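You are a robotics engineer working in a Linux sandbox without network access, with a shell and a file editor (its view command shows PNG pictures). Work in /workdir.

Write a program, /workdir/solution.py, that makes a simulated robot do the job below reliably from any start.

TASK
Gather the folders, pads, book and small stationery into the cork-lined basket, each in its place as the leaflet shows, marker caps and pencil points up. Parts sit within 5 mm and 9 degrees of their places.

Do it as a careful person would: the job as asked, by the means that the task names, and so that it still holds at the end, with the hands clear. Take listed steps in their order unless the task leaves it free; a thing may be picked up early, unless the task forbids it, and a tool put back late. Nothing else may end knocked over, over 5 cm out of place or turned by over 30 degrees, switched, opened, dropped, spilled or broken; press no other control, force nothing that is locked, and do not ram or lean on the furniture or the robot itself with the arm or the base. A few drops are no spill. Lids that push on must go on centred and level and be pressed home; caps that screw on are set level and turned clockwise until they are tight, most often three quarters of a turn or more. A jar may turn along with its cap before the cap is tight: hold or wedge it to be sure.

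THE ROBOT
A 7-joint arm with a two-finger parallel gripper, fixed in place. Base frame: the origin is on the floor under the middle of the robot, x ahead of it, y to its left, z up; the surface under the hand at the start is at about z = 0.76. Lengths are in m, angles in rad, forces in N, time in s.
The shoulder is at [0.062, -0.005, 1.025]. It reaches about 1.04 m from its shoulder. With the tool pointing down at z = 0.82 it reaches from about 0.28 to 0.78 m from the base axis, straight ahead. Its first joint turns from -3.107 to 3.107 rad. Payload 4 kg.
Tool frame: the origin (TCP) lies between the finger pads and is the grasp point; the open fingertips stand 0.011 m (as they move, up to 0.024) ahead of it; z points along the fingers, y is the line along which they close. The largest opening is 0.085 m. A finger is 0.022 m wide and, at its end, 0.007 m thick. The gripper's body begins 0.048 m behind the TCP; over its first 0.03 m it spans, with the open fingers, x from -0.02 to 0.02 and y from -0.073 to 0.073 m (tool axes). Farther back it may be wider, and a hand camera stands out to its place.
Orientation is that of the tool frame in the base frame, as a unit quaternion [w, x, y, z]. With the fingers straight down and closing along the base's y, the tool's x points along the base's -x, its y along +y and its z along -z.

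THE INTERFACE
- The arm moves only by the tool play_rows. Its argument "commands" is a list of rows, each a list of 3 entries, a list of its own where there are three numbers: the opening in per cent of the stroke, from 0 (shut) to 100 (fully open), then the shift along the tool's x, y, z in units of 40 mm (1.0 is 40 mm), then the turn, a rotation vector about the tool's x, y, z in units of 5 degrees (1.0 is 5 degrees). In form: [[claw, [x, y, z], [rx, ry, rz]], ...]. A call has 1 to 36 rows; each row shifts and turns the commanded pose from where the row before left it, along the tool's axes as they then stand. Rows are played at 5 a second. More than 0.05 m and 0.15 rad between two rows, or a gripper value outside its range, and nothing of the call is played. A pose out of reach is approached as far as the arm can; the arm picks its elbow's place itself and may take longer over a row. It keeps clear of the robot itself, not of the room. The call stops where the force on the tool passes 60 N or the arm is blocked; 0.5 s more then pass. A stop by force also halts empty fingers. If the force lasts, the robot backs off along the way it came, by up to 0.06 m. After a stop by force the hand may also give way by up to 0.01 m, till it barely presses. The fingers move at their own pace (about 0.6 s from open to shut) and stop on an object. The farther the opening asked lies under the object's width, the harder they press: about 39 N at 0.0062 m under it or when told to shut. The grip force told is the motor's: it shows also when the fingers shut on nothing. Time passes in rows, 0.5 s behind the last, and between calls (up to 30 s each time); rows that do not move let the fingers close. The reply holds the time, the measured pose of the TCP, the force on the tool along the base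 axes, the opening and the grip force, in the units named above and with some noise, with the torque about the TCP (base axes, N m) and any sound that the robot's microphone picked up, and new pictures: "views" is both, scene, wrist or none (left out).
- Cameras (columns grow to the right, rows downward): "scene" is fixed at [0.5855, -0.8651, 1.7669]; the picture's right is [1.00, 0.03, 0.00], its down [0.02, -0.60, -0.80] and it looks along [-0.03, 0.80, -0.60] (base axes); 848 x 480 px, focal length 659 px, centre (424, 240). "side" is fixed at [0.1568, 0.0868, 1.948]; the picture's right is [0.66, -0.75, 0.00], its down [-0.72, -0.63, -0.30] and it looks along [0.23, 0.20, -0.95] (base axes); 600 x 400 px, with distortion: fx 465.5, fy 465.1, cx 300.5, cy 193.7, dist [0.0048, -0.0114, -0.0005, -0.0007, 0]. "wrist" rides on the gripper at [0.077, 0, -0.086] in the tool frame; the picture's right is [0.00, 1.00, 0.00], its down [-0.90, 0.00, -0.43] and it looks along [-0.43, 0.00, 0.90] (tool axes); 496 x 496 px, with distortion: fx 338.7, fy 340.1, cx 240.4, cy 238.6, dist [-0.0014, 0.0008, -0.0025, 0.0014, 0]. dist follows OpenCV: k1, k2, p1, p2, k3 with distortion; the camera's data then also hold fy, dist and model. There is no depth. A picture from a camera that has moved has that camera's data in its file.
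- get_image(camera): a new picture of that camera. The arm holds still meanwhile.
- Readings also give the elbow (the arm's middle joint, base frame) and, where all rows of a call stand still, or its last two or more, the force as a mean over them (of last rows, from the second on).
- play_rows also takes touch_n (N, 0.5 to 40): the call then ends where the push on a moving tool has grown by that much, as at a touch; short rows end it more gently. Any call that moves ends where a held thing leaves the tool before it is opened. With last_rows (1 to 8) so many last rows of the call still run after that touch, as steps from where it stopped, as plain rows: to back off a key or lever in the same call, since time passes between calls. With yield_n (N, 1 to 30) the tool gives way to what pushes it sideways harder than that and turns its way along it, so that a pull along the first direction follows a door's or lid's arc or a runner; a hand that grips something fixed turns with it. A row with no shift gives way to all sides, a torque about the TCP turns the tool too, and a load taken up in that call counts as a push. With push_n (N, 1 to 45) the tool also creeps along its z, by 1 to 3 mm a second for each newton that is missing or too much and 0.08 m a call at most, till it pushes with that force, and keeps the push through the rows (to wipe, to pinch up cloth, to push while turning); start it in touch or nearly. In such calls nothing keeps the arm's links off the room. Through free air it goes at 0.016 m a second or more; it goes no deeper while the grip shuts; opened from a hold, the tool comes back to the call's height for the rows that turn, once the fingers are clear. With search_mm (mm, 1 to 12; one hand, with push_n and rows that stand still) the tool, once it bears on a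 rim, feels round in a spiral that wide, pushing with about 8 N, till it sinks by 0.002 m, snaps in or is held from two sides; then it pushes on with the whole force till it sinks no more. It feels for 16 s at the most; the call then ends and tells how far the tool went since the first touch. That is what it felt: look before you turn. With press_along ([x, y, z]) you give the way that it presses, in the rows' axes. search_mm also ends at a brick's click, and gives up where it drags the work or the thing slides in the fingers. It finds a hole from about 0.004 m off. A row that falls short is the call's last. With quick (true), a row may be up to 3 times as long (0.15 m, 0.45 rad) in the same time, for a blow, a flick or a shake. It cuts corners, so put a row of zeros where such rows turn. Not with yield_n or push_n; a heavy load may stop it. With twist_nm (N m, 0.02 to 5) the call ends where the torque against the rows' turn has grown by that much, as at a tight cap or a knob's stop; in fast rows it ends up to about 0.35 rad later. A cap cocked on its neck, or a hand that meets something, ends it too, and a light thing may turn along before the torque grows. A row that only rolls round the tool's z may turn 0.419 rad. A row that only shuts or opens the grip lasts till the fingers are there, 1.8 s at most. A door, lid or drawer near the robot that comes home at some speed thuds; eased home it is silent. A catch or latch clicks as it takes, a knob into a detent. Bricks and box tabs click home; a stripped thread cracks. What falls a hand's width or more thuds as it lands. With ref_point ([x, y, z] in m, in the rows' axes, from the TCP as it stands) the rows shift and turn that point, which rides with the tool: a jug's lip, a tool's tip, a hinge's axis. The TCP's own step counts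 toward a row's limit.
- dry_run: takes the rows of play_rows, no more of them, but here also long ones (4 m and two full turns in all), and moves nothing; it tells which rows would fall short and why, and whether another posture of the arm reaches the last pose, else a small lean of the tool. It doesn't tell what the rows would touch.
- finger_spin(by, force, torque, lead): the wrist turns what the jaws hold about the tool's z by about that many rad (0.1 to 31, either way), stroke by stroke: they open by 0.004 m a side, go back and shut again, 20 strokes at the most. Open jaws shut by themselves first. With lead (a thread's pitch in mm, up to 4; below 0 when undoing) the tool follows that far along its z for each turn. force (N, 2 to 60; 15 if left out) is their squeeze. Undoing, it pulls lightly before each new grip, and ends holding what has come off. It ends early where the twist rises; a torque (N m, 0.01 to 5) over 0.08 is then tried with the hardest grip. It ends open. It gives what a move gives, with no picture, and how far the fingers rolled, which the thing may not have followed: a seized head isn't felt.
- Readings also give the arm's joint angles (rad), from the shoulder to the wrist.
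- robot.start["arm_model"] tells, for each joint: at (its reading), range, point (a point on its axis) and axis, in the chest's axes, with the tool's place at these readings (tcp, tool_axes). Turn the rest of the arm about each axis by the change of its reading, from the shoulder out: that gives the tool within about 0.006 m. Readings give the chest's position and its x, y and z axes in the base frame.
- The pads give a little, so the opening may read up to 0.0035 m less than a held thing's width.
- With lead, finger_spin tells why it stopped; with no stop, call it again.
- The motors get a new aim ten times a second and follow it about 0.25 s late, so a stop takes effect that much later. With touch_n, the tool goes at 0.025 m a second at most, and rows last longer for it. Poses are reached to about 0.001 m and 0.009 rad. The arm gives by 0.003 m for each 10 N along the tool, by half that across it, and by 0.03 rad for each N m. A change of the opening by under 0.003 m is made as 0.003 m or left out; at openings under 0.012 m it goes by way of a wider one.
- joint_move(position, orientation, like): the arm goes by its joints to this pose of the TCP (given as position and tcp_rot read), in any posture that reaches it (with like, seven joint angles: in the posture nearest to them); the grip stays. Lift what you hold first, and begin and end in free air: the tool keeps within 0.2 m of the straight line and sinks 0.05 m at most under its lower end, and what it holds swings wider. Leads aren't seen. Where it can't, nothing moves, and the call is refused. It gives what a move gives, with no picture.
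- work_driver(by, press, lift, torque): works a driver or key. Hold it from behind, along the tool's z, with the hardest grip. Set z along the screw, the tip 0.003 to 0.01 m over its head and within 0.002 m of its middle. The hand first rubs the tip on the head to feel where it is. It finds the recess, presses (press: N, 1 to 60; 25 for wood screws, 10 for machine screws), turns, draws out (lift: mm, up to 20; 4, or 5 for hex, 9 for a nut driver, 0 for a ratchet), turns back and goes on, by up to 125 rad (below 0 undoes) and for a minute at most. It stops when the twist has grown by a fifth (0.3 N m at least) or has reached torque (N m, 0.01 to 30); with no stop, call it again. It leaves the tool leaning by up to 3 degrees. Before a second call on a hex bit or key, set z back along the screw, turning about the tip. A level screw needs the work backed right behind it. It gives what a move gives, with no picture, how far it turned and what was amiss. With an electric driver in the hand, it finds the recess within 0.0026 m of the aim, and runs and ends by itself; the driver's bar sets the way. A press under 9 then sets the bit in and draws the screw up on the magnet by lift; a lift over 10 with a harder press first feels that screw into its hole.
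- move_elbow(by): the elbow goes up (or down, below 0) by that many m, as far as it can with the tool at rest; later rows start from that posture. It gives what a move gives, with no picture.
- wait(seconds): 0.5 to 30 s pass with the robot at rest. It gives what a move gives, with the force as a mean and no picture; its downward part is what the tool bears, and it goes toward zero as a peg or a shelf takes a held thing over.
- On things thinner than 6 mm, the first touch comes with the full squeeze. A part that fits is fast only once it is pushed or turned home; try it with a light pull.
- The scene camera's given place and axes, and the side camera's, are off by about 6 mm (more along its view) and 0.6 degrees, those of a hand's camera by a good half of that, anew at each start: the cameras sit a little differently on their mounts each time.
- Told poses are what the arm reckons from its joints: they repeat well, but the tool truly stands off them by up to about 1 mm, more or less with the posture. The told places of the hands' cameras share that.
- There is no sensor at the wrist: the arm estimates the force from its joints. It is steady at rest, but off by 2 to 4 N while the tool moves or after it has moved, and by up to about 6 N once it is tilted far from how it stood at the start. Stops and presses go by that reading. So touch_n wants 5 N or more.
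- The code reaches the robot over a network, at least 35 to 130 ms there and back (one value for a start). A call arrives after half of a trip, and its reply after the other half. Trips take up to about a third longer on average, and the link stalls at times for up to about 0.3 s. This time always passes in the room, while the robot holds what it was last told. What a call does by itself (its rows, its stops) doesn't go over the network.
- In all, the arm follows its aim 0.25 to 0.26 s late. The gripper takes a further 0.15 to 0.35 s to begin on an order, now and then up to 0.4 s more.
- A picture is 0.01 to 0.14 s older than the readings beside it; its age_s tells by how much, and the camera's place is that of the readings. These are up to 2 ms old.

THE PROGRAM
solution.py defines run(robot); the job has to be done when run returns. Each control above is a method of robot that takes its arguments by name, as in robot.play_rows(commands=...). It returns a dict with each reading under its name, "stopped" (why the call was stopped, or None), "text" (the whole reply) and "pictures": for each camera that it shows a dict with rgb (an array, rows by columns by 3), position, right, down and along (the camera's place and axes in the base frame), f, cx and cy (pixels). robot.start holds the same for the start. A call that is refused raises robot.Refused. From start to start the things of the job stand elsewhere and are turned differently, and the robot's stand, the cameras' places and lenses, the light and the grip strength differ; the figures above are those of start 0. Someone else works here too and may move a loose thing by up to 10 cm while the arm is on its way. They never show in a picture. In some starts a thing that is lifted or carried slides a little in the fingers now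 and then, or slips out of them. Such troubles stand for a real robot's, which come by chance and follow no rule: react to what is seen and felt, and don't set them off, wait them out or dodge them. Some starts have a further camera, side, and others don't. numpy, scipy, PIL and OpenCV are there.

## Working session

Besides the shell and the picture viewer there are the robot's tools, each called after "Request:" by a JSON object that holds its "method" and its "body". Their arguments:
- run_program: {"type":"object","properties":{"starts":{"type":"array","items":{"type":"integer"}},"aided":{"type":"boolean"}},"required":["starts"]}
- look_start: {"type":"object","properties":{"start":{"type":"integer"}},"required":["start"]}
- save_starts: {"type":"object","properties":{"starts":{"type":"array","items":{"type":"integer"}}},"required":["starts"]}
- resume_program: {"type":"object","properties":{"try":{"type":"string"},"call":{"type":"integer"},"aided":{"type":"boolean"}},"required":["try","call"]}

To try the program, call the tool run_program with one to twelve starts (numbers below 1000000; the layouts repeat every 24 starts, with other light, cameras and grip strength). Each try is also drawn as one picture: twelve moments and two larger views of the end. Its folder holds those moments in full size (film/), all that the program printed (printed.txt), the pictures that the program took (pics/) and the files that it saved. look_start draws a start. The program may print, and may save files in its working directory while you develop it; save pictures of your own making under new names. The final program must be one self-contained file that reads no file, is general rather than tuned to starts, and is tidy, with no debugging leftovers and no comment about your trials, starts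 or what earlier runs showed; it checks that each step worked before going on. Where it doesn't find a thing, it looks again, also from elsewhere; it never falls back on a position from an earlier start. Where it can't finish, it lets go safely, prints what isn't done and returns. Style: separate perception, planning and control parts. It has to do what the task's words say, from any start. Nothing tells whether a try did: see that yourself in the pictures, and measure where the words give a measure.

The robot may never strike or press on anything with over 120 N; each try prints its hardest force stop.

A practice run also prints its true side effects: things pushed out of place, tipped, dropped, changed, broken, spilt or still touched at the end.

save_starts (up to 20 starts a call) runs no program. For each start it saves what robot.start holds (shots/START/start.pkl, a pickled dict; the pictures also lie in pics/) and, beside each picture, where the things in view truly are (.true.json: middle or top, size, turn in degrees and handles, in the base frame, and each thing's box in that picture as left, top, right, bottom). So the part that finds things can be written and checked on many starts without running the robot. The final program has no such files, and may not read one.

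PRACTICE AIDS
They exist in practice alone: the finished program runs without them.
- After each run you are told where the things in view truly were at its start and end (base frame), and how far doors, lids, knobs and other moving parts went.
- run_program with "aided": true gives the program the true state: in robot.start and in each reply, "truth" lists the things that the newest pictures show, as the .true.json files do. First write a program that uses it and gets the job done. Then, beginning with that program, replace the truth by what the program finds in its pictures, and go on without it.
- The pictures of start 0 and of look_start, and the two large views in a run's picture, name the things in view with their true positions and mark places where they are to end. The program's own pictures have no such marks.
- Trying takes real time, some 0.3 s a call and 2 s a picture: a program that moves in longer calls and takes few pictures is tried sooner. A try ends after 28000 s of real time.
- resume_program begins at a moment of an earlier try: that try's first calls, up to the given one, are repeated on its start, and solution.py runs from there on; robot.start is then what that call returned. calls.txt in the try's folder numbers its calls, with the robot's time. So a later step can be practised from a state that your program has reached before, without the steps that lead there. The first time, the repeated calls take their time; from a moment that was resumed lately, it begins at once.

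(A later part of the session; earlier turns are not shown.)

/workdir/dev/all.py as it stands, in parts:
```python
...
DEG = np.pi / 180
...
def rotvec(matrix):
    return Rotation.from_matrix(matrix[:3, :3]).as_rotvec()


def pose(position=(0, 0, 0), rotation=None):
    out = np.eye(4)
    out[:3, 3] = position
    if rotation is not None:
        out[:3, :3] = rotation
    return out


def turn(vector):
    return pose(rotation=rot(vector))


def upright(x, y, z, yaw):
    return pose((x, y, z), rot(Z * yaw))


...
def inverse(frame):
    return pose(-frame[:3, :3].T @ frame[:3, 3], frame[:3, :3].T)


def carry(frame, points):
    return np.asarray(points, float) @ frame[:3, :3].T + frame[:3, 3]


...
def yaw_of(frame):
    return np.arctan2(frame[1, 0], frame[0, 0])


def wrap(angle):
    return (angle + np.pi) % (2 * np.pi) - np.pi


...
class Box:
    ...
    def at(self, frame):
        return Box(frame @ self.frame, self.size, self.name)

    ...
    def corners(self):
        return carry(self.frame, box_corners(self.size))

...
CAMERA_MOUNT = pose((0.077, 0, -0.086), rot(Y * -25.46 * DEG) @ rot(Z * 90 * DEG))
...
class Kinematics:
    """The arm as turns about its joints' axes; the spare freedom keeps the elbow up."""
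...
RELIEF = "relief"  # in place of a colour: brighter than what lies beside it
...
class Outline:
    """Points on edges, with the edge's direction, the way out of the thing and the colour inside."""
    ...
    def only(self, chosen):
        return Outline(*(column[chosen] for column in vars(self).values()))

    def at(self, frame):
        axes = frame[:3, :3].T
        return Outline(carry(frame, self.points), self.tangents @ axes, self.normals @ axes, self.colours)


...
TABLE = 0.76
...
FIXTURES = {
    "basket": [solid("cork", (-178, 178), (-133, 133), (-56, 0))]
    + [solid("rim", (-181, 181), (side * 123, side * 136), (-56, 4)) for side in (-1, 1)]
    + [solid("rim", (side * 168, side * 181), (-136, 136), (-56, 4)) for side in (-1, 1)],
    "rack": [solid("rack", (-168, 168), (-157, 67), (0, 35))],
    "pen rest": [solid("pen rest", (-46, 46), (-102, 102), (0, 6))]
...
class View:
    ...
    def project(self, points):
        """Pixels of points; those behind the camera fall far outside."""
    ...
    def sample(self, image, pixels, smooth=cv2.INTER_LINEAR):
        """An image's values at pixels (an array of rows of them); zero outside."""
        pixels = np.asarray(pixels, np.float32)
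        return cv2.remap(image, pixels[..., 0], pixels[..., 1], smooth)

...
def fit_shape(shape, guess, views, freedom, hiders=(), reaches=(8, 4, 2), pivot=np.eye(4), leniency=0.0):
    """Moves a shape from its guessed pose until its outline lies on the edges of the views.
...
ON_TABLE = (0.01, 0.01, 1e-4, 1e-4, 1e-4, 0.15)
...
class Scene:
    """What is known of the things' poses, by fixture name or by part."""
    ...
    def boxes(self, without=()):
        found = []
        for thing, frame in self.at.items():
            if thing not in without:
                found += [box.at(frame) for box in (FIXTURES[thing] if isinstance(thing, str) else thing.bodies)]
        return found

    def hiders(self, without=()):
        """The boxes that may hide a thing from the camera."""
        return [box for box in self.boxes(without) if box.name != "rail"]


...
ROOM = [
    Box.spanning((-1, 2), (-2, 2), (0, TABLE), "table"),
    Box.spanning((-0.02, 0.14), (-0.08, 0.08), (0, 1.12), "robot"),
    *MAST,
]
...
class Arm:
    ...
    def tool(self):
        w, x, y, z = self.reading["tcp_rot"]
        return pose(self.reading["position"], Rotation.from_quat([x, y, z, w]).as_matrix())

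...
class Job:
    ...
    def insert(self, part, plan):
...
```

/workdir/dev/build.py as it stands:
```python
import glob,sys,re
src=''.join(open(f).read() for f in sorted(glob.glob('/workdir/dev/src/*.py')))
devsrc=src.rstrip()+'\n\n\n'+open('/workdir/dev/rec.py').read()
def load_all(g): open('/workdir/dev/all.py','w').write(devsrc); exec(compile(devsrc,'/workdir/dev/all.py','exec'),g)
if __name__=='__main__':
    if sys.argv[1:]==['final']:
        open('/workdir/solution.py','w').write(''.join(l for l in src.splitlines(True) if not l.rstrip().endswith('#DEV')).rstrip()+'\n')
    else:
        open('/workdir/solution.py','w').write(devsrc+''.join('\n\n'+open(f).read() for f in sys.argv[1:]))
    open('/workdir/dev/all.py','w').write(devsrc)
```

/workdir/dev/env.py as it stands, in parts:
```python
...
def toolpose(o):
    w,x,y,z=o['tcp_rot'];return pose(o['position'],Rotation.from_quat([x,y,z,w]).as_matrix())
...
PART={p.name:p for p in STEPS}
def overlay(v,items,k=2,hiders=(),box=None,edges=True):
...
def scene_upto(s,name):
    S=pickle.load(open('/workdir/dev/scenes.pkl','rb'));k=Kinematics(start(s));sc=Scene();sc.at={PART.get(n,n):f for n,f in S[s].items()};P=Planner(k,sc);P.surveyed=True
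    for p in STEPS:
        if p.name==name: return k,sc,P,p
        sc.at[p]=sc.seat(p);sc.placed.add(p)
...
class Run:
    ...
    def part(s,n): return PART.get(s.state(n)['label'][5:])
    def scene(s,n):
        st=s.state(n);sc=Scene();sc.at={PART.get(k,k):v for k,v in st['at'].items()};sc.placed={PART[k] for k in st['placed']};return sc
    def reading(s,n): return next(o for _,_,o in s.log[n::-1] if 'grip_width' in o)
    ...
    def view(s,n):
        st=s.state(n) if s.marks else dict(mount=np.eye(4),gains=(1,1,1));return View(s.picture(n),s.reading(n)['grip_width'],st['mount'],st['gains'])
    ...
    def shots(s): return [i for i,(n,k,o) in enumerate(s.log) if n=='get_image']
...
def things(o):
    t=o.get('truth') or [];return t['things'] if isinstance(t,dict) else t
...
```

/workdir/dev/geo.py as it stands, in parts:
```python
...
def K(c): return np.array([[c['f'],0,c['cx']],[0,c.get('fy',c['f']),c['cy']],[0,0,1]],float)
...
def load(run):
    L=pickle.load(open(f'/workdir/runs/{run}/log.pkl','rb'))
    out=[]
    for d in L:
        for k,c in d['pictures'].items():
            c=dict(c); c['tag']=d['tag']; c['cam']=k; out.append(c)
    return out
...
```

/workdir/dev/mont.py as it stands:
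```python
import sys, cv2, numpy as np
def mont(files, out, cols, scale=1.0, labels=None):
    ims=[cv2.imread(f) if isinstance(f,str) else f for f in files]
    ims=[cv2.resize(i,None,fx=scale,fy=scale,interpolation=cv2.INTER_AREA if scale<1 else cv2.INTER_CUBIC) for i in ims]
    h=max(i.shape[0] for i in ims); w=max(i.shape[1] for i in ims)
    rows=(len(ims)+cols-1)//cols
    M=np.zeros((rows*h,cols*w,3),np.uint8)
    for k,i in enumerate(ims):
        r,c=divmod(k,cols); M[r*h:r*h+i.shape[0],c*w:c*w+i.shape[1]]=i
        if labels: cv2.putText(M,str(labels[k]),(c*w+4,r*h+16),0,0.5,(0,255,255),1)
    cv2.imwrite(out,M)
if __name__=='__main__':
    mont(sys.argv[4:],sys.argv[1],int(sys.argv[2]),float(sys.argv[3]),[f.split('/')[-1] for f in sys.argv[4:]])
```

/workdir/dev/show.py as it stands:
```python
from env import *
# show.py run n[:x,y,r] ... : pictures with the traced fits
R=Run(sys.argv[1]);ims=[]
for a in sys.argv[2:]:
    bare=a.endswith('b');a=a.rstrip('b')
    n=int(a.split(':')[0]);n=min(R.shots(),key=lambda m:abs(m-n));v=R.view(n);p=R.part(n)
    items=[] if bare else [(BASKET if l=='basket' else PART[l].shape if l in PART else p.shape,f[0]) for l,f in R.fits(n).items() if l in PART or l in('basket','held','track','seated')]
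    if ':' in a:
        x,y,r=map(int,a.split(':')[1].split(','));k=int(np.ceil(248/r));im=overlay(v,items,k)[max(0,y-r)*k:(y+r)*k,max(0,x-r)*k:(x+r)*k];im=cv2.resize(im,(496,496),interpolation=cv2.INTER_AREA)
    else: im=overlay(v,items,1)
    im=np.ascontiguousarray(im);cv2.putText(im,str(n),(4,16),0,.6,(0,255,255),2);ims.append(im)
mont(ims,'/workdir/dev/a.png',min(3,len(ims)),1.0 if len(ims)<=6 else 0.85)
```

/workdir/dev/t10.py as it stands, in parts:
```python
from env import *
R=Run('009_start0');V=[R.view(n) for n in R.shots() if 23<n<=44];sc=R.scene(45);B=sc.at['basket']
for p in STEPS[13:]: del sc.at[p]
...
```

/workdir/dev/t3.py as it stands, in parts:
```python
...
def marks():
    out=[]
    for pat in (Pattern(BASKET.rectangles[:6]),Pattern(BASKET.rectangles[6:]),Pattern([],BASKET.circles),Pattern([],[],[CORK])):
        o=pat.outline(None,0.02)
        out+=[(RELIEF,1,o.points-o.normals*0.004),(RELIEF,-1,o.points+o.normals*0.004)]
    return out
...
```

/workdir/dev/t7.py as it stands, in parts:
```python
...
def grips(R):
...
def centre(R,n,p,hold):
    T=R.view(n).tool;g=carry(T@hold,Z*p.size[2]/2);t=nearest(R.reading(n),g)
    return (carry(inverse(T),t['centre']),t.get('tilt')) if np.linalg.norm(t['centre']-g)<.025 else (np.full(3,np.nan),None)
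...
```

View /workdir/dev/a.png

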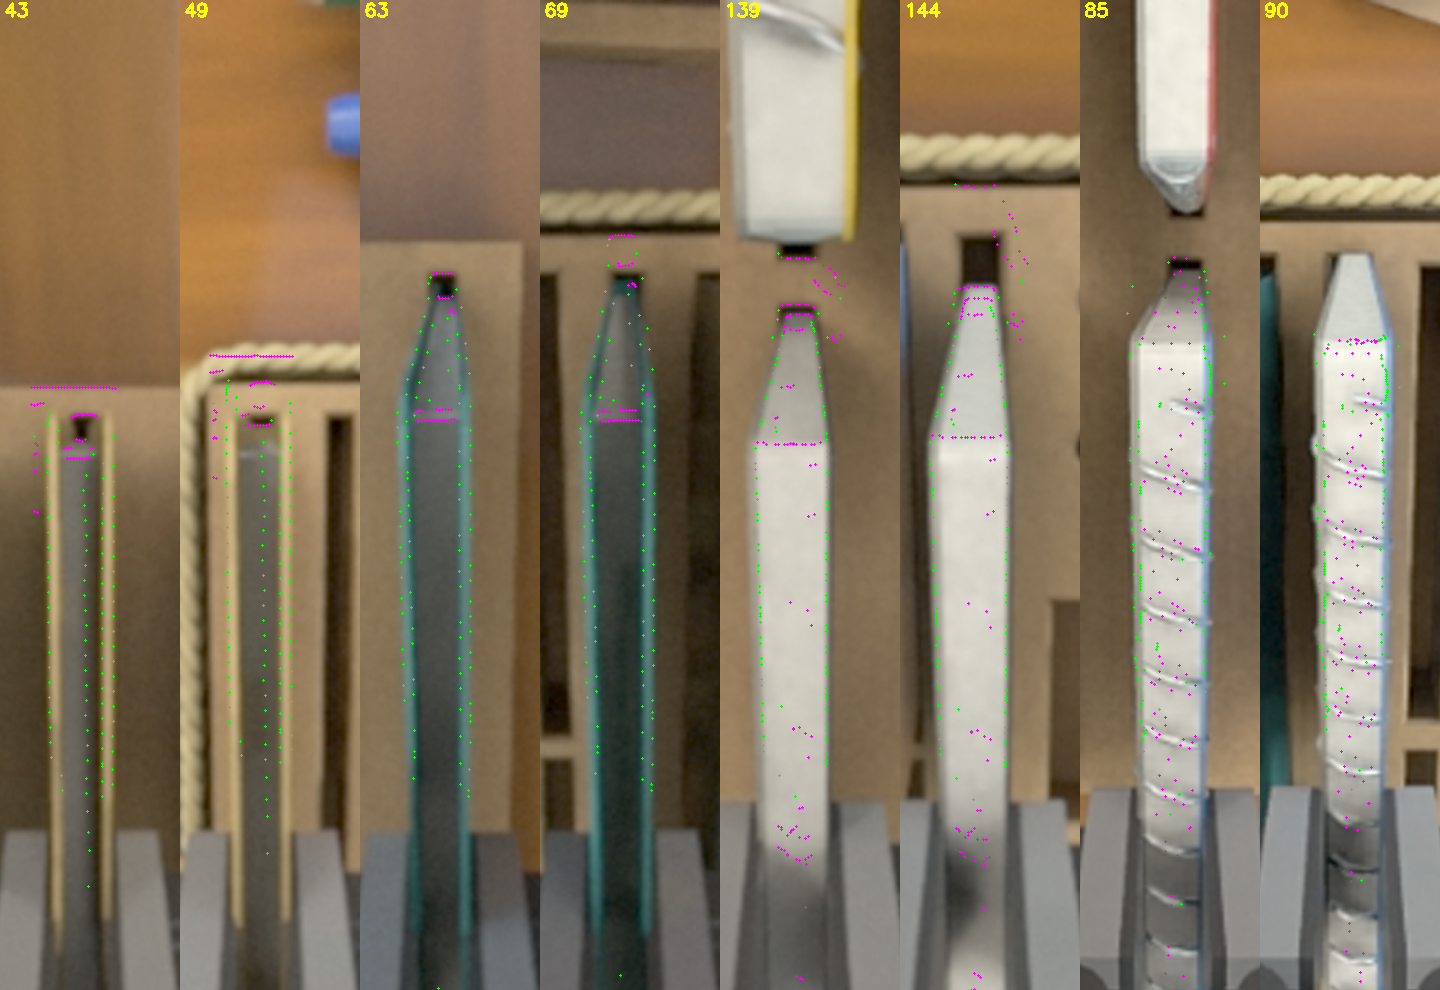

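```bash
cd /workdir/dev && cat > t8.py <<'E'
from t7 import *
class Rims:
    def __init__(s,p,t,colour,sign,side):
        w,_,h=p.size;P=[];T=[];N=[]
        for y in(-1,1):
            d=1/np.linspace(1/.085,1/(.075+h),40)-.08
            for z in d: P.append((side*w/2,y*t/2,h-z));T.append(Z);N.append(Y*y*sign)
            for x in np.arange(.004,min(w,.2),.003): P.append((side*(w/2-x),y*t/2,h));T.append(X);N.append(Y*y*sign)
        s.o=Outline(np.array(P),np.array(T),np.array(N),np.full(len(P),colour,object));s.side=side;s.w=w
    def outline(s,eye,spacing):
        return s.o if eye[0]*s.side>s.w/2 else s.o.only(s.o.tangents[:,0]>0)
FREE=(0.006, 0.0007, 0.006, 0.01, 0.07, 0.01)
def rims(p,h):
    side=np.sign(h[0,0])
    return Rims(p,.0047,RELIEF,-1,side) if 'folder' in p.name else Rims(p,p.size[1]-.0004,RELIEF,1,side)
def fit(sh,v,h,hid=()):
    return fit_shape(sh,v.tool@h,[v],FREE,hid,(4,3,2,2,1.5),inverse(h)@pose(Z*.012),0)
def rel(h,now,p):
    foot=h[:3,:3].T@(now[:3,3]-h[:3,3])*1000;return 'foot %5.1f %5.1f ang %4.1f'%(foot[0],foot[2],np.degrees(rotvec(inverse(h)@now))[1])
if __name__=='__main__':
  for r in sys.argv[1:]:
    R=Run('010_start'+r if r.isdigit() else r);print('#',r)
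    for p,n,v,h,later in grips(R):
        if p.kind!='flat' or not later: continue
        sh=rims(p,h);f0=fit(sh,v,h,[FIXTURES['rack'][0].at(R.scene(n).at['rack'])]);h0=inverse(v.tool)@f0.frame;c0,_=centre(R,n,p,h)
        j=later[0];v1=R.view(j);f1=fit(sh,v1,h0);h1=inverse(v1.tool)@f1.frame;now=h1@inverse(h0)@h;c1,tilt=centre(R,j,p,now)
        out=(carry(inverse(h),CAMERA_MOUNT[:3,3])[0]*sh.side-p.size[0]/2)*1000
        mid=h[:3,:3].T@(carry(now,Z*p.size[2]/2)-carry(h,Z*p.size[2]/2))*1000;tr=h[:3,:3].T@(c1-c0)*1000
        print('%-8s %d s%+d out %3.0f | ref %.2f %s | now %.2f %s | mid %.1f true %.1f tilt %s'%(p.name[:8],n,sh.side,out,f0.support,rel(h,h0,p),f1.support,rel(h,now,p),mid[0],tr[0],tilt))
E
python3 t8.py 4 6 5 8 10 3 2
```

```text
# 4
manila f 43 s+1 out  -4 | ref 0.97 foot  -2.2  -2.9 ang  0.6 | now 0.99 foot   5.1  -4.6 ang -1.4 | mid 2.5 true -0.8 tilt 0
payroll  63 s-1 out  10 | ref 0.91 foot   6.2  -0.4 ang -1.3 | now 0.91 foot -12.3  -3.7 ang  2.8 | mid -6.7 true -1.6 tilt 0
blue ste 82 s+1 out  10 | ref 0.85 foot  -6.5   2.2 ang  1.3 | now 0.87 foot   2.4   0.1 ang -0.7 | mid 1.1 true -0.5 tilt 0
yellow s 101 s+1 out  11 | ref 0.73 foot   8.7   5.2 ang -2.6 | now 0.79 foot -10.9   4.8 ang  3.0 | mid -5.3 true -0.8 tilt 0
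black no 119 s+1 out  11 | ref 0.99 foot  -4.4 -12.2 ang  0.2 | now 0.91 foot   1.6   0.2 ang -0.5 | mid 0.7 true -0.8 tilt 0
red note 138 s+1 out  11 | ref 0.98 foot  -2.9 -11.0 ang -0.1 | now 0.98 foot   1.9  -1.5 ang -0.6 | mid 0.8 true 0.1 tilt 1
book     176 s+1 out  22 | ref 0.98 foot  -0.2  -3.3 ang -0.3 | now 0.95 foot   0.4   0.5 ang -0.0 | mid 0.3 true -1.6 tilt 0
# 6
manila f 44 s-1 out  37 | ref 0.87 foot   2.3   1.1 ang  0.0 | now 0.89 foot -14.9  -7.2 ang  4.0 | mid -7.0 true -5.8 tilt 3
payroll  94 s-1 out  11 | ref 0.92 foot  -7.6   0.2 ang  2.2 | now 0.93 foot   1.6  -1.9 ang -0.2 | mid 1.1 true -2.3 tilt 25
# 5
manila f 47 s+1 out  -5 | ref 0.97 foot   2.9  -5.2 ang -0.8 | now 0.98 foot   0.5  -1.4 ang -0.1 | mid 0.3 true -0.1 tilt 0
payroll  66 s+1 out  -6 | ref 0.95 foot -11.7   6.0 ang  3.2 | now 0.96 foot  19.2 -10.8 ang -5.0 | mid 9.4 true 5.2 tilt 3
blue ste 141 s+1 out  11 | ref 0.89 foot  -4.0   2.8 ang  0.8 | now 0.84 foot   1.2   0.2 ang -0.3 | mid 0.6 true 0.5 tilt 0
yellow s 175 s+1 out  12 | ref 0.84 foot -19.7  13.6 ang  2.0 | now 0.88 foot   4.9   1.1 ang -1.1 | mid 2.8 true 0.9 tilt 0
# 8
manila f 46 s+1 out -62 | ref 0.99 foot  -5.9  -4.2 ang  1.5 | now 0.94 foot   4.6  -3.6 ang -1.2 | mid 2.2 true -0.9 tilt 0
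payroll  65 s-1 out  36 | ref 0.93 foot  -6.5   3.8 ang  1.1 | now 0.83 foot  -1.0  -8.8 ang  1.0 | mid 0.9 true -1.1 tilt 0
blue ste 83 s+1 out  11 | ref 0.81 foot   2.4  -0.1 ang -1.0 | now 0.86 foot  -4.0   1.9 ang  1.2 | mid -1.8 true -0.9 tilt 1
black no 139 s+1 out  11 | ref 0.78 foot   3.5  -5.1 ang -4.6 | now 0.93 foot -10.1   0.9 ang  3.2 | mid -4.8 true 2.8 tilt 2
# 10
manila f 48 s-1 out  25 | ref 0.89 foot  -3.2  -3.5 ang  0.7 | now 0.91 foot  -3.6  -2.1 ang  0.9 | mid -1.7 true -1.4 tilt 0
payroll  67 s-1 out  37 | ref 0.80 foot  10.3   4.9 ang -2.5 | now 0.85 foot -17.8  -8.0 ang  3.9 | mid -10.2 true -1.3 tilt 1
blue ste 85 s+1 out  12 | ref 0.81 foot  10.4 -11.9 ang -3.7 | now 0.97 foot  -9.6 -13.6 ang  2.8 | mid -4.4 true 1.1 tilt 1
yellow s 106 s+1 out -27 | ref 0.91 foot  22.8 -12.4 ang -5.8 | now 0.90 foot   0.3  -1.6 ang -0.0 | mid 0.2 true -1.6 tilt 0
black no 124 s+1 out  10 | ref 0.99 foot  -5.8 -17.2 ang  0.4 | now 0.98 foot   0.0  -0.8 ang  0.0 | mid 0.1 true -1.6 tilt 0
red note 158 s+1 out  -8 | ref 0.99 foot  -0.8 -13.7 ang  0.2 | now 0.99 foot   2.8  -0.9 ang -0.8 | mid 1.4 true -1.2 tilt 0
book     197 s+1 out  21 | ref 0.99 foot  -0.9  -6.8 ang  0.1 | now 0.99 foot   0.4   0.1 ang -0.1 | mid 0.2 true -1.2 tilt 0
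# 3
manila f 45 s-1 out  56 | ref 0.96 foot  -4.3  -1.7 ang  1.1 | now 0.96 foot  -9.9  -3.7 ang  2.5 | mid -4.9 true -6.0 tilt 3
# 2
manila f 48 s+1 out  -6 | ref 0.99 foot   3.1  -2.3 ang -0.8 | now 0.99 foot  -1.2  -0.3 ang  0.3 | mid -0.6 true 1.2 tilt 0
payroll  68 s+1 out  -5 | ref 0.98 foot  -0.9   1.6 ang  0.2 | now 0.99 foot   3.0  -3.1 ang -0.8 | mid 1.4 true 0.9 tilt 0
blue ste 87 s+1 out  11 | ref 0.93 foot  -2.2  -0.2 ang  0.1 | now 0.94 foot  -0.2   0.6 ang  0.1 | mid -0.1 true 0.8 tilt 0
yellow s 106 s+1 out  -7 | ref 0.86 foot  21.9   3.4 ang -6.1 | now 0.84 foot  -0.0  -0.2 ang  0.0 | mid -0.0 true 0.8 tilt 0
black no 124 s+1 out  11 | ref 0.95 foot  -4.9  -0.1 ang  1.0 | now 0.98 foot   2.4  -0.0 ang -0.7 | mid 1.2 true 1.4 tilt 0
red note 142 s+1 out  -8 | ref 0.92 foot  20.2  -5.9 ang -6.1 | now 0.93 foot   1.4  -0.0 ang -0.4 | mid 0.7 true 0.8 tilt 0
book     181 s+1 out  22 | ref 1.00 foot  -0.1  -2.7 ang -0.2 | now 0.99 foot   0.3   0.1 ang -0.1 | mid 0.2 true 1.0 tilt 0
```

```bash
cd /workdir; grep -n -A22 "==== teal charger" runs/010_start10/trace.txt | head -40 | cut -c1-140; echo; grep -A12 "==== yellow stapler" runs/010_start1/trace.txt | head -24 | cut -c1-170; echo; head -32 runs/010_start2/trace.txt | cut -c1-110 | grep -v -E "stapler|charger|cube|glue|box"
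```

```text
136: 361 ==== teal charger t=925 wall 1017 cpu 42
137- 361 plan cost 3.8 short 6.0 lean 0.0
138- 365 track sup 0.85 n 67 d -1.9 1.0 0.1 r -0.0 0.0 -2.9
139- 368 grip width 23.9 want 24.0 force -0.3 -1.5 0.4
140- 375 basket sup 0.54 n 141 d 7.0 0.5 2.7 r -0.1 -0.0 -0.1
141- 375 TROUBLE why the basket is not where it was
142- 382 basket sup 0.39 n 272 d -13.4 124.5 7.9 r -0.2 -0.5 -1.1
143- 385 basket sup 0.36 n 589 d 7.8 84.4 0.7 r -0.2 -0.5 0.4
144- 388 basket sup 0.36 n 891 d 7.7 83.7 2.2 r -0.2 -0.5 0.5

 304 ==== yellow stapler t=768 wall 824 cpu 33
 304 plan cost 15.5 short 9.0 lean 24.0
 310 track sup 0.84 n 78 d 0.2 -1.1 0.1 r 0.0 -0.0 -0.7
 313 grip width 66.0 want 66.0 force -0.2 0.6 -1.3
 319 REFUSED why it found no way there; nothing moved
 319 reach why the arm refused a joint move (it found no way there; nothing moved)
 320 REFUSED why it found no way there; nothing moved
 320 reach why the arm refused a joint move (it found no way there; nothing moved)
 321 REFUSED why it found no way there; nothing moved
 321 reach why the arm refused a joint move (it found no way there; nothing moved)
 322 REFUSED why it found no way there; nothing moved
 322 reach why the arm refused a joint move (it found no way there; nothing moved)
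 322 TROUBLE why there is no free way

  17 calibrate sup 0.99 n 5229 mount 0.2 -0.3 -2.0 3.0 -1.5 -1.0
  35 rack sup 0.60 n 781
  35 pen rest sup 0.87 n 788
  35 leaflet sup 0.88 n 254
  35 ==== manila folder t=70 wall 78 cpu 8
  35 TROUBLE why there is no way to take it
  40 manila folder sup 0.62 n 595 d 1.2 0.0 0.0 r -0.0 0.0 0.1
  40 ==== manila folder t=86 wall 98 cpu 15
  40 plan cost 4.9 short 0.0 lean 0.0
  44 track sup 0.76 n 85 d 0.0 -0.0 0.1 r -0.0 -0.0 0.1
  47 grip width 5.9 want 6.0 force -0.9 -0.2 1.9
  54 basket sup 0.95 n 599 d -0.1 -0.6 -0.3 r -0.0 -0.0 0.0
  56 insert offset 0.0 0.0 sunk 46.8 force -0.7 0.7 -0.7 stopped False
  59 seated sup 0.92 n 77 d 0.4 0.0 8.1 r -0.2 0.7 0.0
  59 ==== payroll folder t=136 wall 160 cpu 19
  59 plan cost 2.3 short 4.0 lean 0.0
  64 track sup 0.45 n 85 d 0.0 0.1 -0.1 r -0.2 0.0 -0.0
  67 grip width 5.9 want 6.0 force 0.4 0.1 1.5
  73 basket sup 0.96 n 485 d -0.2 0.2 -0.1 r -0.0 -0.0 0.0
  75 insert offset 0.0 0.0 sunk 43.6 force -0.8 -0.8 -1.6 stopped False
  78 seated sup 0.54 n 83 d -0.0 -0.0 -15.5 r 0.2 0.2 -0.1
  78 ==== blue steno pad t=186 wall 211 cpu 20
  78 plan cost 2.1 short 0.0 lean 0.0
  83 track sup 0.69 n 93 d 0.1 -0.2 -0.0 r -0.0 0.0 -0.0
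  86 grip width 8.1 want 8.0 force -0.2 1.2 1.7
```

```bash
cd /workdir && python3 - <<'E'
import sys; sys.path.insert(0,'dev')
from env import *
for r in ('010_start1','010_start7','010_start3','010_start5','010_start6','010_start8','010_start10','010_start9','010_start2','010_start4'):
    R=Run(r);K=Kinematics(R.log[0][2]);seen=set()
    for n,(c,k,o) in enumerate(R.log):
        if c=='joint_move' and 'refused' in o:
            q=np.array(R.reading(n)['joint angles']);key=tuple(np.round(k['like'],2))
            if key in seen: continue
            seen.add(key);T=toolpose(R.reading(n))
            print(r,n,'from',q.round(2),T[:3,3].round(2),'to',np.round(k['like'],2),np.round(k['position'],2))
print(K.low,K.high)
E
python3 dev/show.py 010_start10 375 382 388b
```

```text
010_start1 319 from [-0.04 -0.09 -0.05  2.18  1.42  0.41 -1.56] [ 0.54 -0.12  1.13] to [-0.06 -0.11  0.    2.26  2.17  0.04 -2.2 ] [ 0.54 -0.04  1.11]
010_start1 320 from [-0.04 -0.09 -0.05  2.18  1.42  0.41 -1.56] [ 0.54 -0.12  1.13] to [-0.08 -0.11 -0.03  2.25  2.16  0.04 -2.19] [ 0.54 -0.04  1.11]
010_start1 321 from [-0.04 -0.09 -0.05  2.18  1.42  0.41 -1.56] [ 0.54 -0.12  1.13] to [-0.08 -0.13 -0.03  2.22  2.19 -0.01 -2.22] [ 0.54 -0.02  1.13]
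010_start1 322 from [-0.04 -0.09 -0.05  2.18  1.42  0.41 -1.56] [ 0.54 -0.12  1.13] to [-0.08 -0.15 -0.03  2.2   2.2  -0.05 -2.23] [ 0.55 -0.01  1.15]
010_start7 159 from [ 0.18 -0.04 -0.05  2.08 -1.02  0.47 -1.81] [0.5  0.23 1.11] to [ 0.05 -0.21  0.    2.4  -1.59 -0.04 -1.58] [0.48 0.01 1.07]
[-2.9943 -2.1391 -2.9943  0.2    -2.9943 -1.982  -2.9943] [2.9943 2.1391 2.9943 2.4707 2.9943 1.982  2.9943]
```

View /workdir/dev/a.png

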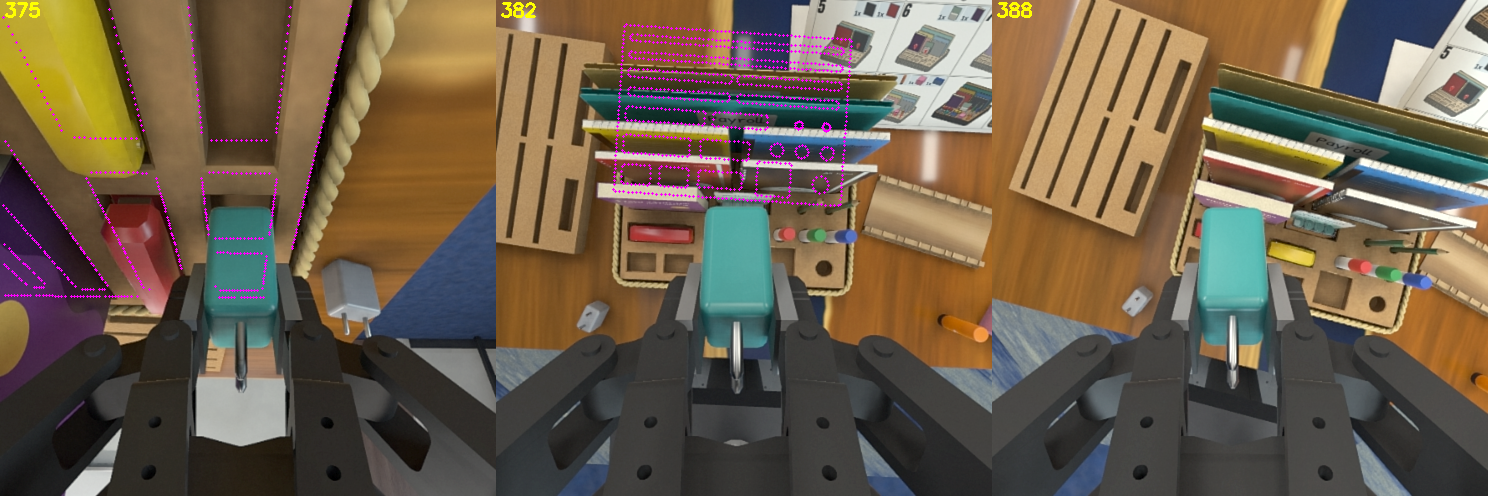

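```bash
cd /workdir && grep -A14 "==== pink cube" runs/010_start2/trace.txt | cut -c1-120 | head -16; grep -E "book|battery" -A3 runs/010_start3/trace.txt | grep -E "book sup|track|TROUBLE|====" | cut -c1-110 | head -12; python3 - <<'E'
import sys; sys.path.insert(0,'dev')
from env import *
R=Run('010_start3');prev=None
for n,(c,k,o) in enumerate(R.log):
    t=[t for t in things(o) if abs(t['size'][0]-.110)<.003 and abs(t['size'][2]-.175)<.003]
    if t and (prev is None or np.linalg.norm(np.array(t[0]['centre'])-prev)>.0015): prev=np.array(t[0]['centre']);print(n,c,prev,R.part(n+1) and R.part(n+1).name)
E
```

```text
 417 ==== pink cube t=1070 wall 1131 cpu 47
 417 plan cost 3.2 short 4.0 lean 0.0
 421 track sup 0.99 n 81 d -0.1 -0.6 0.2 r 0.0 -0.0 -0.1
 424 grip width 0.0 want 45.0 force 1.0 -0.3 0.6
 426 TROUBLE why the fingers did not close on it
 430 pink cube sup 0.78 n 40 d -38.1 -46.3 -0.3 r 0.0 0.0 1.6
 433 pink cube sup 0.85 n 70 d -38.0 -46.4 -0.3 r 0.0 -0.0 91.4
 433 ==== pink cube t=1099 wall 1157 cpu 49
 433 plan cost 3.1 short 6.0 lean 0.0
 437 track sup 0.98 n 81 d -0.1 -0.6 0.3 r -0.0 -0.0 -0.1
 440 grip width 44.8 want 45.0 force -0.2 -1.2 1.0
 446 basket sup 0.93 n 166 d 1.6 -1.1 1.0 r 0.0 -0.1 -0.7
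 448 insert offset 0.0 0.0 sunk 8.7 force 0.4 -0.4 -0.3 stopped False
 451 seated sup 0.91 n 63 d -0.5 -0.3 -3.0 r 0.2 -0.2 -0.4
 451 ==== staple box t=1136 wall 1195 cpu 50
 451 plan cost 1.2 short 6.0 lean 0.0
0 start [0.408 0.605 0.852] manila folder
74 play_rows [0.402 0.609 0.853] payroll folder
```

```bash
cd /workdir && grep -B3 -A6 "left the tool" runs/010_start{2,8,10}/trace.txt | cut -c9-150 | sed 's/trace.txt//' | head -40; grep -i -o -h "thud[^|]*\|sound[^|]*" runs/010_start*/calls.txt | sort | uniq -c | head
```

```text
_start2/- 138 track sup 0.60 n 93 d -1.1 0.5 -0.0 r -0.2 -0.0 -0.1
_start2/- 141 grip width 8.1 want 8.0 force -0.9 0.4 0.0
_start2/- 147 basket sup 0.97 n 478 d 0.8 0.3 0.2 r 0.0 -0.0 -0.0
_start2/: 149 STOP call play_rows why stopped in row 27: the held thing left the tool; the commanded pose is force -1.1 0.0 3.3
_start2/- 149 insert offset 0.0 0.0 sunk 34.9 force -1.1 0.0 3.3 stopped True
_start2/- 152 seated sup 0.61 n 93 d -1.5 0.0 -3.4 r -0.2 0.6 0.1
_start2/- 152 ==== battery pack t=366 wall 403 cpu 25
_start2/- 152 plan cost 0.3 short 0.0 lean 0.0
_start2/- 157 track sup 0.55 n 85 d -0.9 0.7 1.0 r 0.2 -0.0 0.4
_start2/- 160 grip width 64.0 want 62.0 force 0.6 1.7 2.6

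_start8/-  93 plan cost 5.2 short 4.0 lean 0.0
_start8/-  98 track sup 0.70 n 90 d -1.1 -0.0 -0.1 r 0.0 -0.0 -0.1
_start8/- 101 grip width 8.0 want 8.0 force -1.7 0.6 -0.8
_start8/: 103 STOP call play_rows why stopped in row 6: the held thing left the tool; the commanded pose is  force -0.4 1.9 -0.5
_start8/: 103 TROUBLE why the arm was stopped (stopped in row 6: the held thing left the tool; t
_start8/- 109 yellow steno pad sup 0.39 n 293 d 12.0 0.0 -0.0 r 0.0 0.0 -0.1
_start8/- 112 yellow steno pad sup 0.43 n 443 d 12.3 -0.0 -0.0 r 0.0 0.0 -0.1
_start8/- 116 yellow steno pad sup 0.49 n 753 d -0.2 -0.1 -0.0 r 0.0 0.0 -0.0
_start8/- 116 ==== yellow steno pad t=260 wall 279 cpu 19
_start8/- 116 TROUBLE why there is no way to take it
_start8/- 120 yellow steno pad sup 0.44 n 260 d 13.0 0.3 0.0 r -0.0 -0.0 -0.1

_start10/- 135 plan cost 4.4 short 12.0 lean 0.0
_start10/- 139 track sup 0.53 n 93 d -0.1 0.3 -0.0 r -0.1 -0.0 -0.1
_start10/- 142 grip width 8.0 want 8.0 force 0.8 -0.1 -0.3
_start10/: 144 STOP call play_rows why stopped in row 6: the held thing left the tool; the commanded pose is  force 0.5 -0.2 0.4
_start10/: 144 TROUBLE why the arm was stopped (stopped in row 6: the held thing left the tool; t
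_start10/- 150 red notebook sup 0.51 n 155 d -0.8 0.3 0.0 r -0.0 -0.0 0.0
_start10/- 150 ==== red notebook t=351 wall 385 cpu 18
_start10/- 150 plan cost 4.4 short 12.0 lean 0.0
_start10/- 154 track sup 0.78 n 94 d -0.7 0.3 -0.1 r 0.3 -0.0 -6.1
_start10/- 157 grip width 8.0 want 8.0 force -0.4 0.3 1.5
_start10/- 163 basket sup 0.93 n 472 d 1.6 -0.8 0.3 r -0.0 -0.0 -0.1
```

```bash
cd /workdir && python3 dev/follow.py 010_start8 100 106 | cut -c1-150; python3 dev/follow.py 010_start10 141 146 | cut -c1-150;  python3 dev/follow.py 010_start2 146 150 | cut -c1-150; python3 - <<'E'
import sys; sys.path.insert(0,'dev')
from env import *
for r,n in (('010_start8',103),('010_start2',149)):
    o=Run(r).log[n][2];print(o['text'].split('chest axes')[1][50:], [k for k in o if k not in('text',)])
E
```

```text
100 p t243.1 w22.4 g0 z0.990 | tool - | seat -267.8 41.3 -3.0 | tilt 0 F -1.8 0.5 -0.7 M 0.04 -0.30 0.09 
101 p t244.7 w8.0 g28 z0.990 | tool -42.3 -2.3 109.8 | seat -267.8 41.3 -3.0 | tilt 0 F -1.7 0.6 -0.8 M 0.01 -0.25 0.06 
103 p t246.2 w0.0 g20 z1.022 | tool -52.1 -1.3 140.7 | seat -268.5 42.0 -3.0 | tilt 0 F -0.4 1.9 -0.5 M -0.22 -0.06 -0.12 row 6: the held thing left t
105 p t247.9 w40.0 g0 z1.022 | tool - | seat -268.5 42.0 -3.0 | tilt 0 F -0.4 1.8 -0.4 M -0.23 -0.07 -0.12 
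141 p t342.0 w21.6 g0 z0.972 | tool - | seat -199.7 134.8 -0.7 | tilt 0 F 0.9 -0.1 0.9 M 0.11 0.23 0.16 
142 p t343.4 w8.0 g20 z0.972 | tool -19.9 0.3 106.9 | seat -200.7 134.8 0.3 | tilt 0 F 0.8 -0.1 -0.3 M 0.00 0.15 0.04 
144 p t345.4 w0.0 g16 z1.001 | tool -23.5 1.0 137.0 | seat -199.7 135.8 -0.7 | tilt 0 F 0.5 -0.2 0.4 M 0.08 0.22 0.15 row 6: the held thing left the t
146 p t347.2 w40.0 g0 z1.001 | tool - | seat -199.7 135.8 -0.7 | tilt 0 F 0.7 -0.3 0.9 M 0.08 0.27 0.12 
146 p t354.8 w8.1 g26 z1.035 | tool -21.0 0.2 106.3 | seat 0.5 -0.3 61.1 | tilt 0 F -1.8 -0.7 -0.6 M -0.02 -0.25 0.08 
148 p t356.4 w8.1 g26 z1.035 | tool -21.0 -0.6 107.0 | seat 2.6 1.8 60.1 | tilt 0 F -1.5 -0.3 -0.4 M -0.15 -0.18 0.10 
149 p t362.2 w0.0 g16 z0.989 | tool -24.2 -1.8 121.1 | seat 2.6 3.2 -0.9 | tilt 1 F -1.1 0.0 3.3 M -0.06 -0.13 0.16 row 27: the held thing left the to
150 p t363.7 w14.1 g0 z0.989 | tool - | seat 2.6 3.2 0.1 | tilt 1 F -1.7 0.0 2.3 M -0.02 -0.19 0.10 
0]]
stopped in row 6: the held thing left the tool; the commanded pose is now the measured one ['stopped', 'time', 'position', 'tcp_rot', 'wrist_force', 'moment', 'grip_width', 'grip_force', 'joint angles', 'elbow', "joints allow a turn about the tool's z of", 'chest position', 'chest axes', 'stopped in row 6', 'truth', 'pictures']
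0]]
stopped in row 27: the held thing left the tool; the commanded pose is now the measured one ['stopped', 'time', 'position', 'tcp_rot', 'wrist_force', 'moment', 'grip_width', 'grip_force', 'joint angles', 'elbow', "joints allow a turn about the tool's z of", 'chest position', 'chest axes', 'stopped in row 27', 'truth', 'pictures']
```

```bash
cd /workdir && python3 - <<'E'
import sys; sys.path.insert(0,'dev')
from env import *
S=pickle.load(open('dev/scenes.pkl','rb'));K={}
for s in range(1,11):
    R=Run(f'010_start{s}');S[s]=R.snap[R.marks[0]]['at'];K[s]={k:v for k,v in R.log[0][2].items() if k not in('pictures','truth')}
K[0]={k:v for k,v in Run('009_start0').log[0][2].items() if k not in('pictures','truth')}
pickle.dump(S,open('dev/scenes.pkl','wb'));pickle.dump(K,open('dev/kins.pkl','wb'))
ims=[]
for s in range(11):
    at=S[s];im=np.full((420,300,3),255,np.uint8);px=lambda p:np.round(np.c_[(p[:,0]+.1)*280,(0.85-p[:,1])*280]).astype(np.int32)
    sc=Scene();sc.at={PART.get(n,n):f for n,f in at.items()}
    for b in sc.boxes()+ROOM[1:3]:
        col=(0,0,255) if b.name=='battery pack' else (0,160,200) if 'stapler' in b.name else (200,200,200) if b.name=='leaflet' else (0,0,0)
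        cv2.polylines(im,[cv2.convexHull(px(b.corners()))],True,col,1)
    B=at['basket'];cv2.polylines(im,[px(carry(B,[[-.15,.1,0],[.15,.1,0]]))],False,(255,0,0),2)
    cv2.circle(im,tuple(px(np.array([[.06,0,0]]))[0].tolist()),int(.72*280),(0,200,0),1)
    cv2.putText(im,'%d n%d'%(s,len(at)),(4,16),0,.6,(0,0,0),2);ims.append(im)
cv2.imwrite('dev/a.png',np.vstack([np.hstack(ims[:6]),np.hstack(ims[6:]+[np.full_like(im,255)])]))
E
```

```text
(no output)
```

View /workdir/dev/a.png

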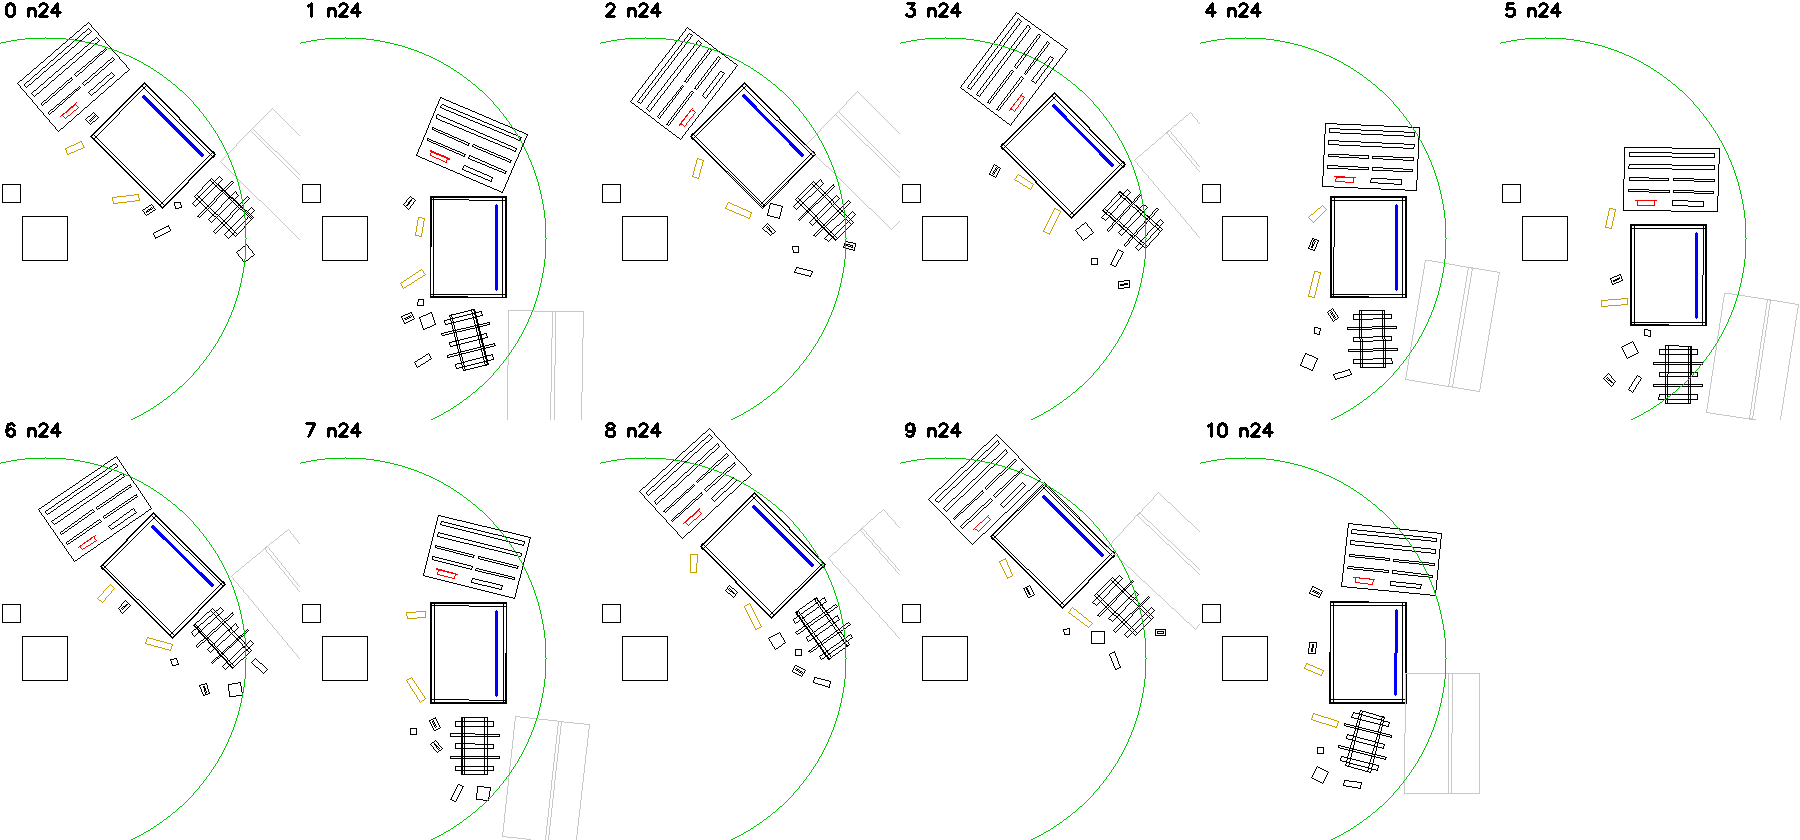

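```bash
cd /workdir && python3 - <<'E'
import sys; sys.path.insert(0,'dev')
from env import *
ims=[]
for s in (2,9,4):
    R=Run(f'010_start{s}');n=R.shots()[-1];v=R.view(n);B=R.scene(n).at['basket']
    g=np.stack(np.meshgrid(np.linspace(-.18,.18,720),np.linspace(.0,-.135,270)),-1);pts=carry(B,np.dstack([g,np.full(g.shape[:2],.012)]))
    ims.append(np.uint8(np.clip(v.sample(v.rgb,v.project(pts),cv2.INTER_CUBIC),0,255))[:,:,::-1])
    print(s,'basket yaw %.0f'%np.degrees(yaw_of(B)),[(t['name'],t.get('turn'),t.get('yaw')) for t in things(R.log[0][2]) if 'stapler' in t['name']],[(t.get('turn'),t.get('yaw')) for t in things(R.reading(n)) if 'stapler' in t['name']],[round(np.degrees(yaw_of(R.snap[R.marks[0]]['at'][k]))) for k in('yellow stapler','red stapler')])
    row=[]
    for k,f in R.snap.items():
        if isinstance(k,tuple) and k[1]=='track' and 'stapler' in R.part(k[0]).name:
            v=R.view(k[0]);row.append(cv2.resize(overlay(v,[(R.part(k[0]).shape,f[0])],2,box=(carry(f[0],Z*.015),90)),(270,270),interpolation=cv2.INTER_AREA))
    ims[-1]=np.hstack([ims[-1]]+row[:2])
cv2.imwrite('dev/a.png',np.vstack(ims))
print([t for t in things(R.log[0][2]) if 'stapler' in t['name']][0])
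E
```

```text
2 basket yaw -45 [('stapler', None, 158.0), ('stapler', None, -106.0)] [(None, -45.0), (None, 135.0)] [75, 158]
9 basket yaw -45 [('stapler', None, 143.0), ('stapler', None, -67.0)] [(None, -45.0), (None, 135.0)] [113, 143]
4 basket yaw -90 [('stapler', None, -103.0), ('stapler', None, 43.0)] [(None, -90.0), (None, -90.0)] [43, -103]
{'name': 'stapler', 'centre': [0.306, -0.163, 0.774], 'size': [0.092, 0.022, 0.029], 'yaw': -103.0, 'tilt': 0, 'foot_top_z': [0.76, 0.789]}
```

View /workdir/dev/a.png

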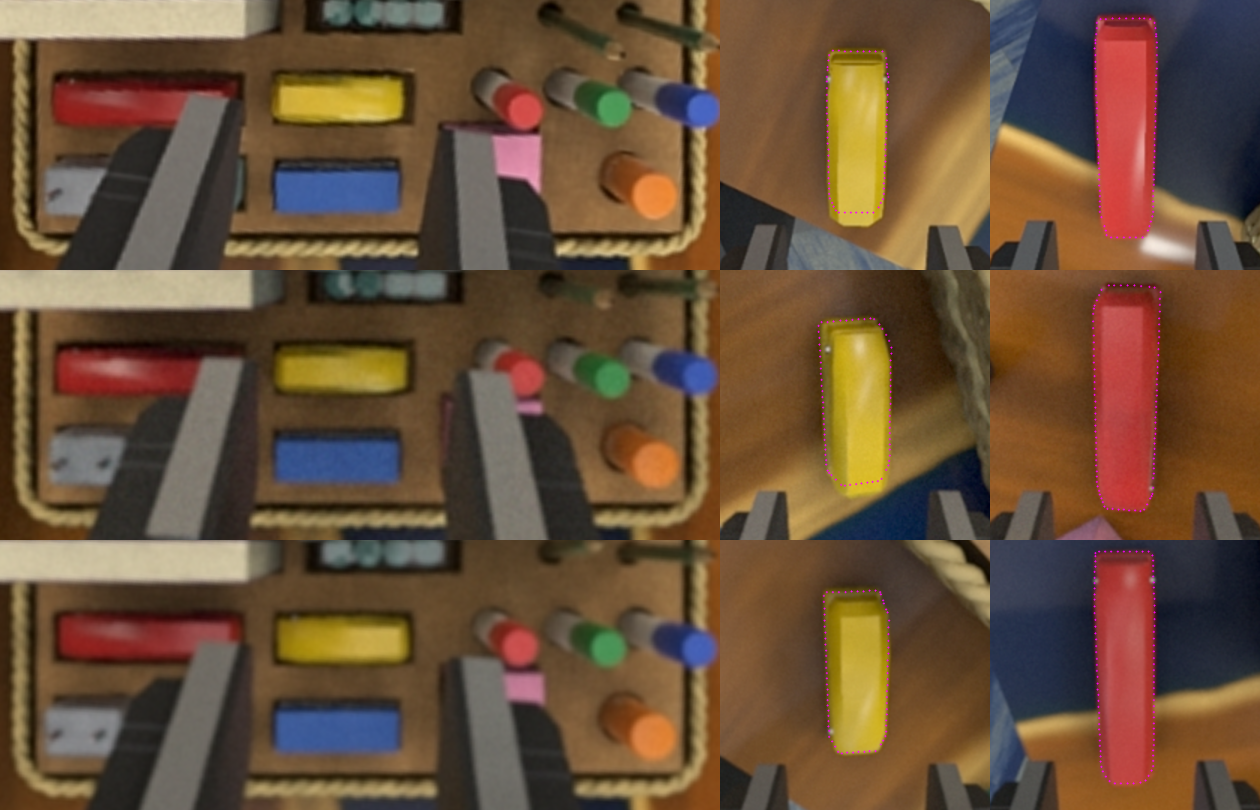

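```bash
cd /workdir && cat > dev/t9.py <<'E'
from env import *
for r in ['009_start0']+[f'010_start{s}' for s in range(1,11)]:
    R=Run(r);m=R.marks[0];sc=R.scene(m+1);views=[R.view(n) for n in R.shots() if 17<n<=m][-5:]
    for name in('yellow stapler','red stapler'):
        p=PART[name];t=[t for t in things(R.log[0][2]) if t['name']=='stapler' and abs(t['size'][0]-p.size[0])<.003][0]
        f=upright(*t['centre'][:2],TABLE,t['yaw']*DEG);out=''
        def both(vs,sc,reach,len_=0.):
            fs=[fit_shape(p.shape,g,vs,ON_TABLE,sc.hiders([p]),reach,leniency=len_) for g in(f,f@turn(Z*np.pi))]
            return '%.2f/%.2f n%d'%(fs[0].support,fs[1].support,fs[0].count)
        for k in R.snap:
            if isinstance(k,tuple) and k[1]=='track' and R.part(k[0]) is p: out+=' close '+both([R.view(k[0])],R.scene(k[0]),(14,7,3,2),.3)
        print(r[9:],name[:3],'chosen','ok ' if abs(wrap(yaw_of(sc.at[p])-t['yaw']*DEG))<.5 else 'BAD','survey',both(views,sc,(8,4,2)),out)
E
python3 dev/t9.py
```

```text
0 yel chosen ok  survey 0.75/0.71 n62  close 0.94/0.77 n71
0 red chosen ok  survey 0.91/0.83 n112  close 0.92/0.73 n93
1 yel chosen ok  survey 0.88/0.86 n6  close 0.84/0.68 n78
1 red chosen ok  survey 0.85/0.80 n77 
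2 yel chosen BAD survey 0.78/0.79 n62  close 0.91/0.71 n75
2 red chosen ok  survey 0.84/0.78 n131  close 0.86/0.75 n89
3 yel chosen ok  survey 0.90/0.87 n77 
3 red chosen ok  survey 0.82/0.75 n133 
4 yel chosen ok  survey 0.86/0.87 n49  close 0.87/0.68 n73
4 red chosen ok  survey 0.90/0.81 n115  close 0.88/0.77 n93
5 yel chosen ok  survey 0.82/0.78 n63 
5 red chosen ok  survey 0.76/0.76 n118 
6 yel chosen ok  survey 0.72/0.67 n65 
6 red chosen ok  survey 0.78/0.77 n149 
7 yel chosen ok  survey 0.89/0.83 n71 
7 red chosen ok  survey 0.90/0.81 n106 
8 yel chosen ok  survey 0.89/0.84 n64 
8 red chosen ok  survey 0.88/0.79 n123 
9 yel chosen BAD survey 0.74/0.78 n54  close 0.84/0.70 n76
9 red chosen ok  survey 0.77/0.68 n105  close 0.84/0.68 n94
10 yel chosen ok  survey 0.91/0.88 n48  close 0.89/0.66 n73
10 red chosen ok  survey 0.71/0.68 n113  close 0.84/0.68 n93
```

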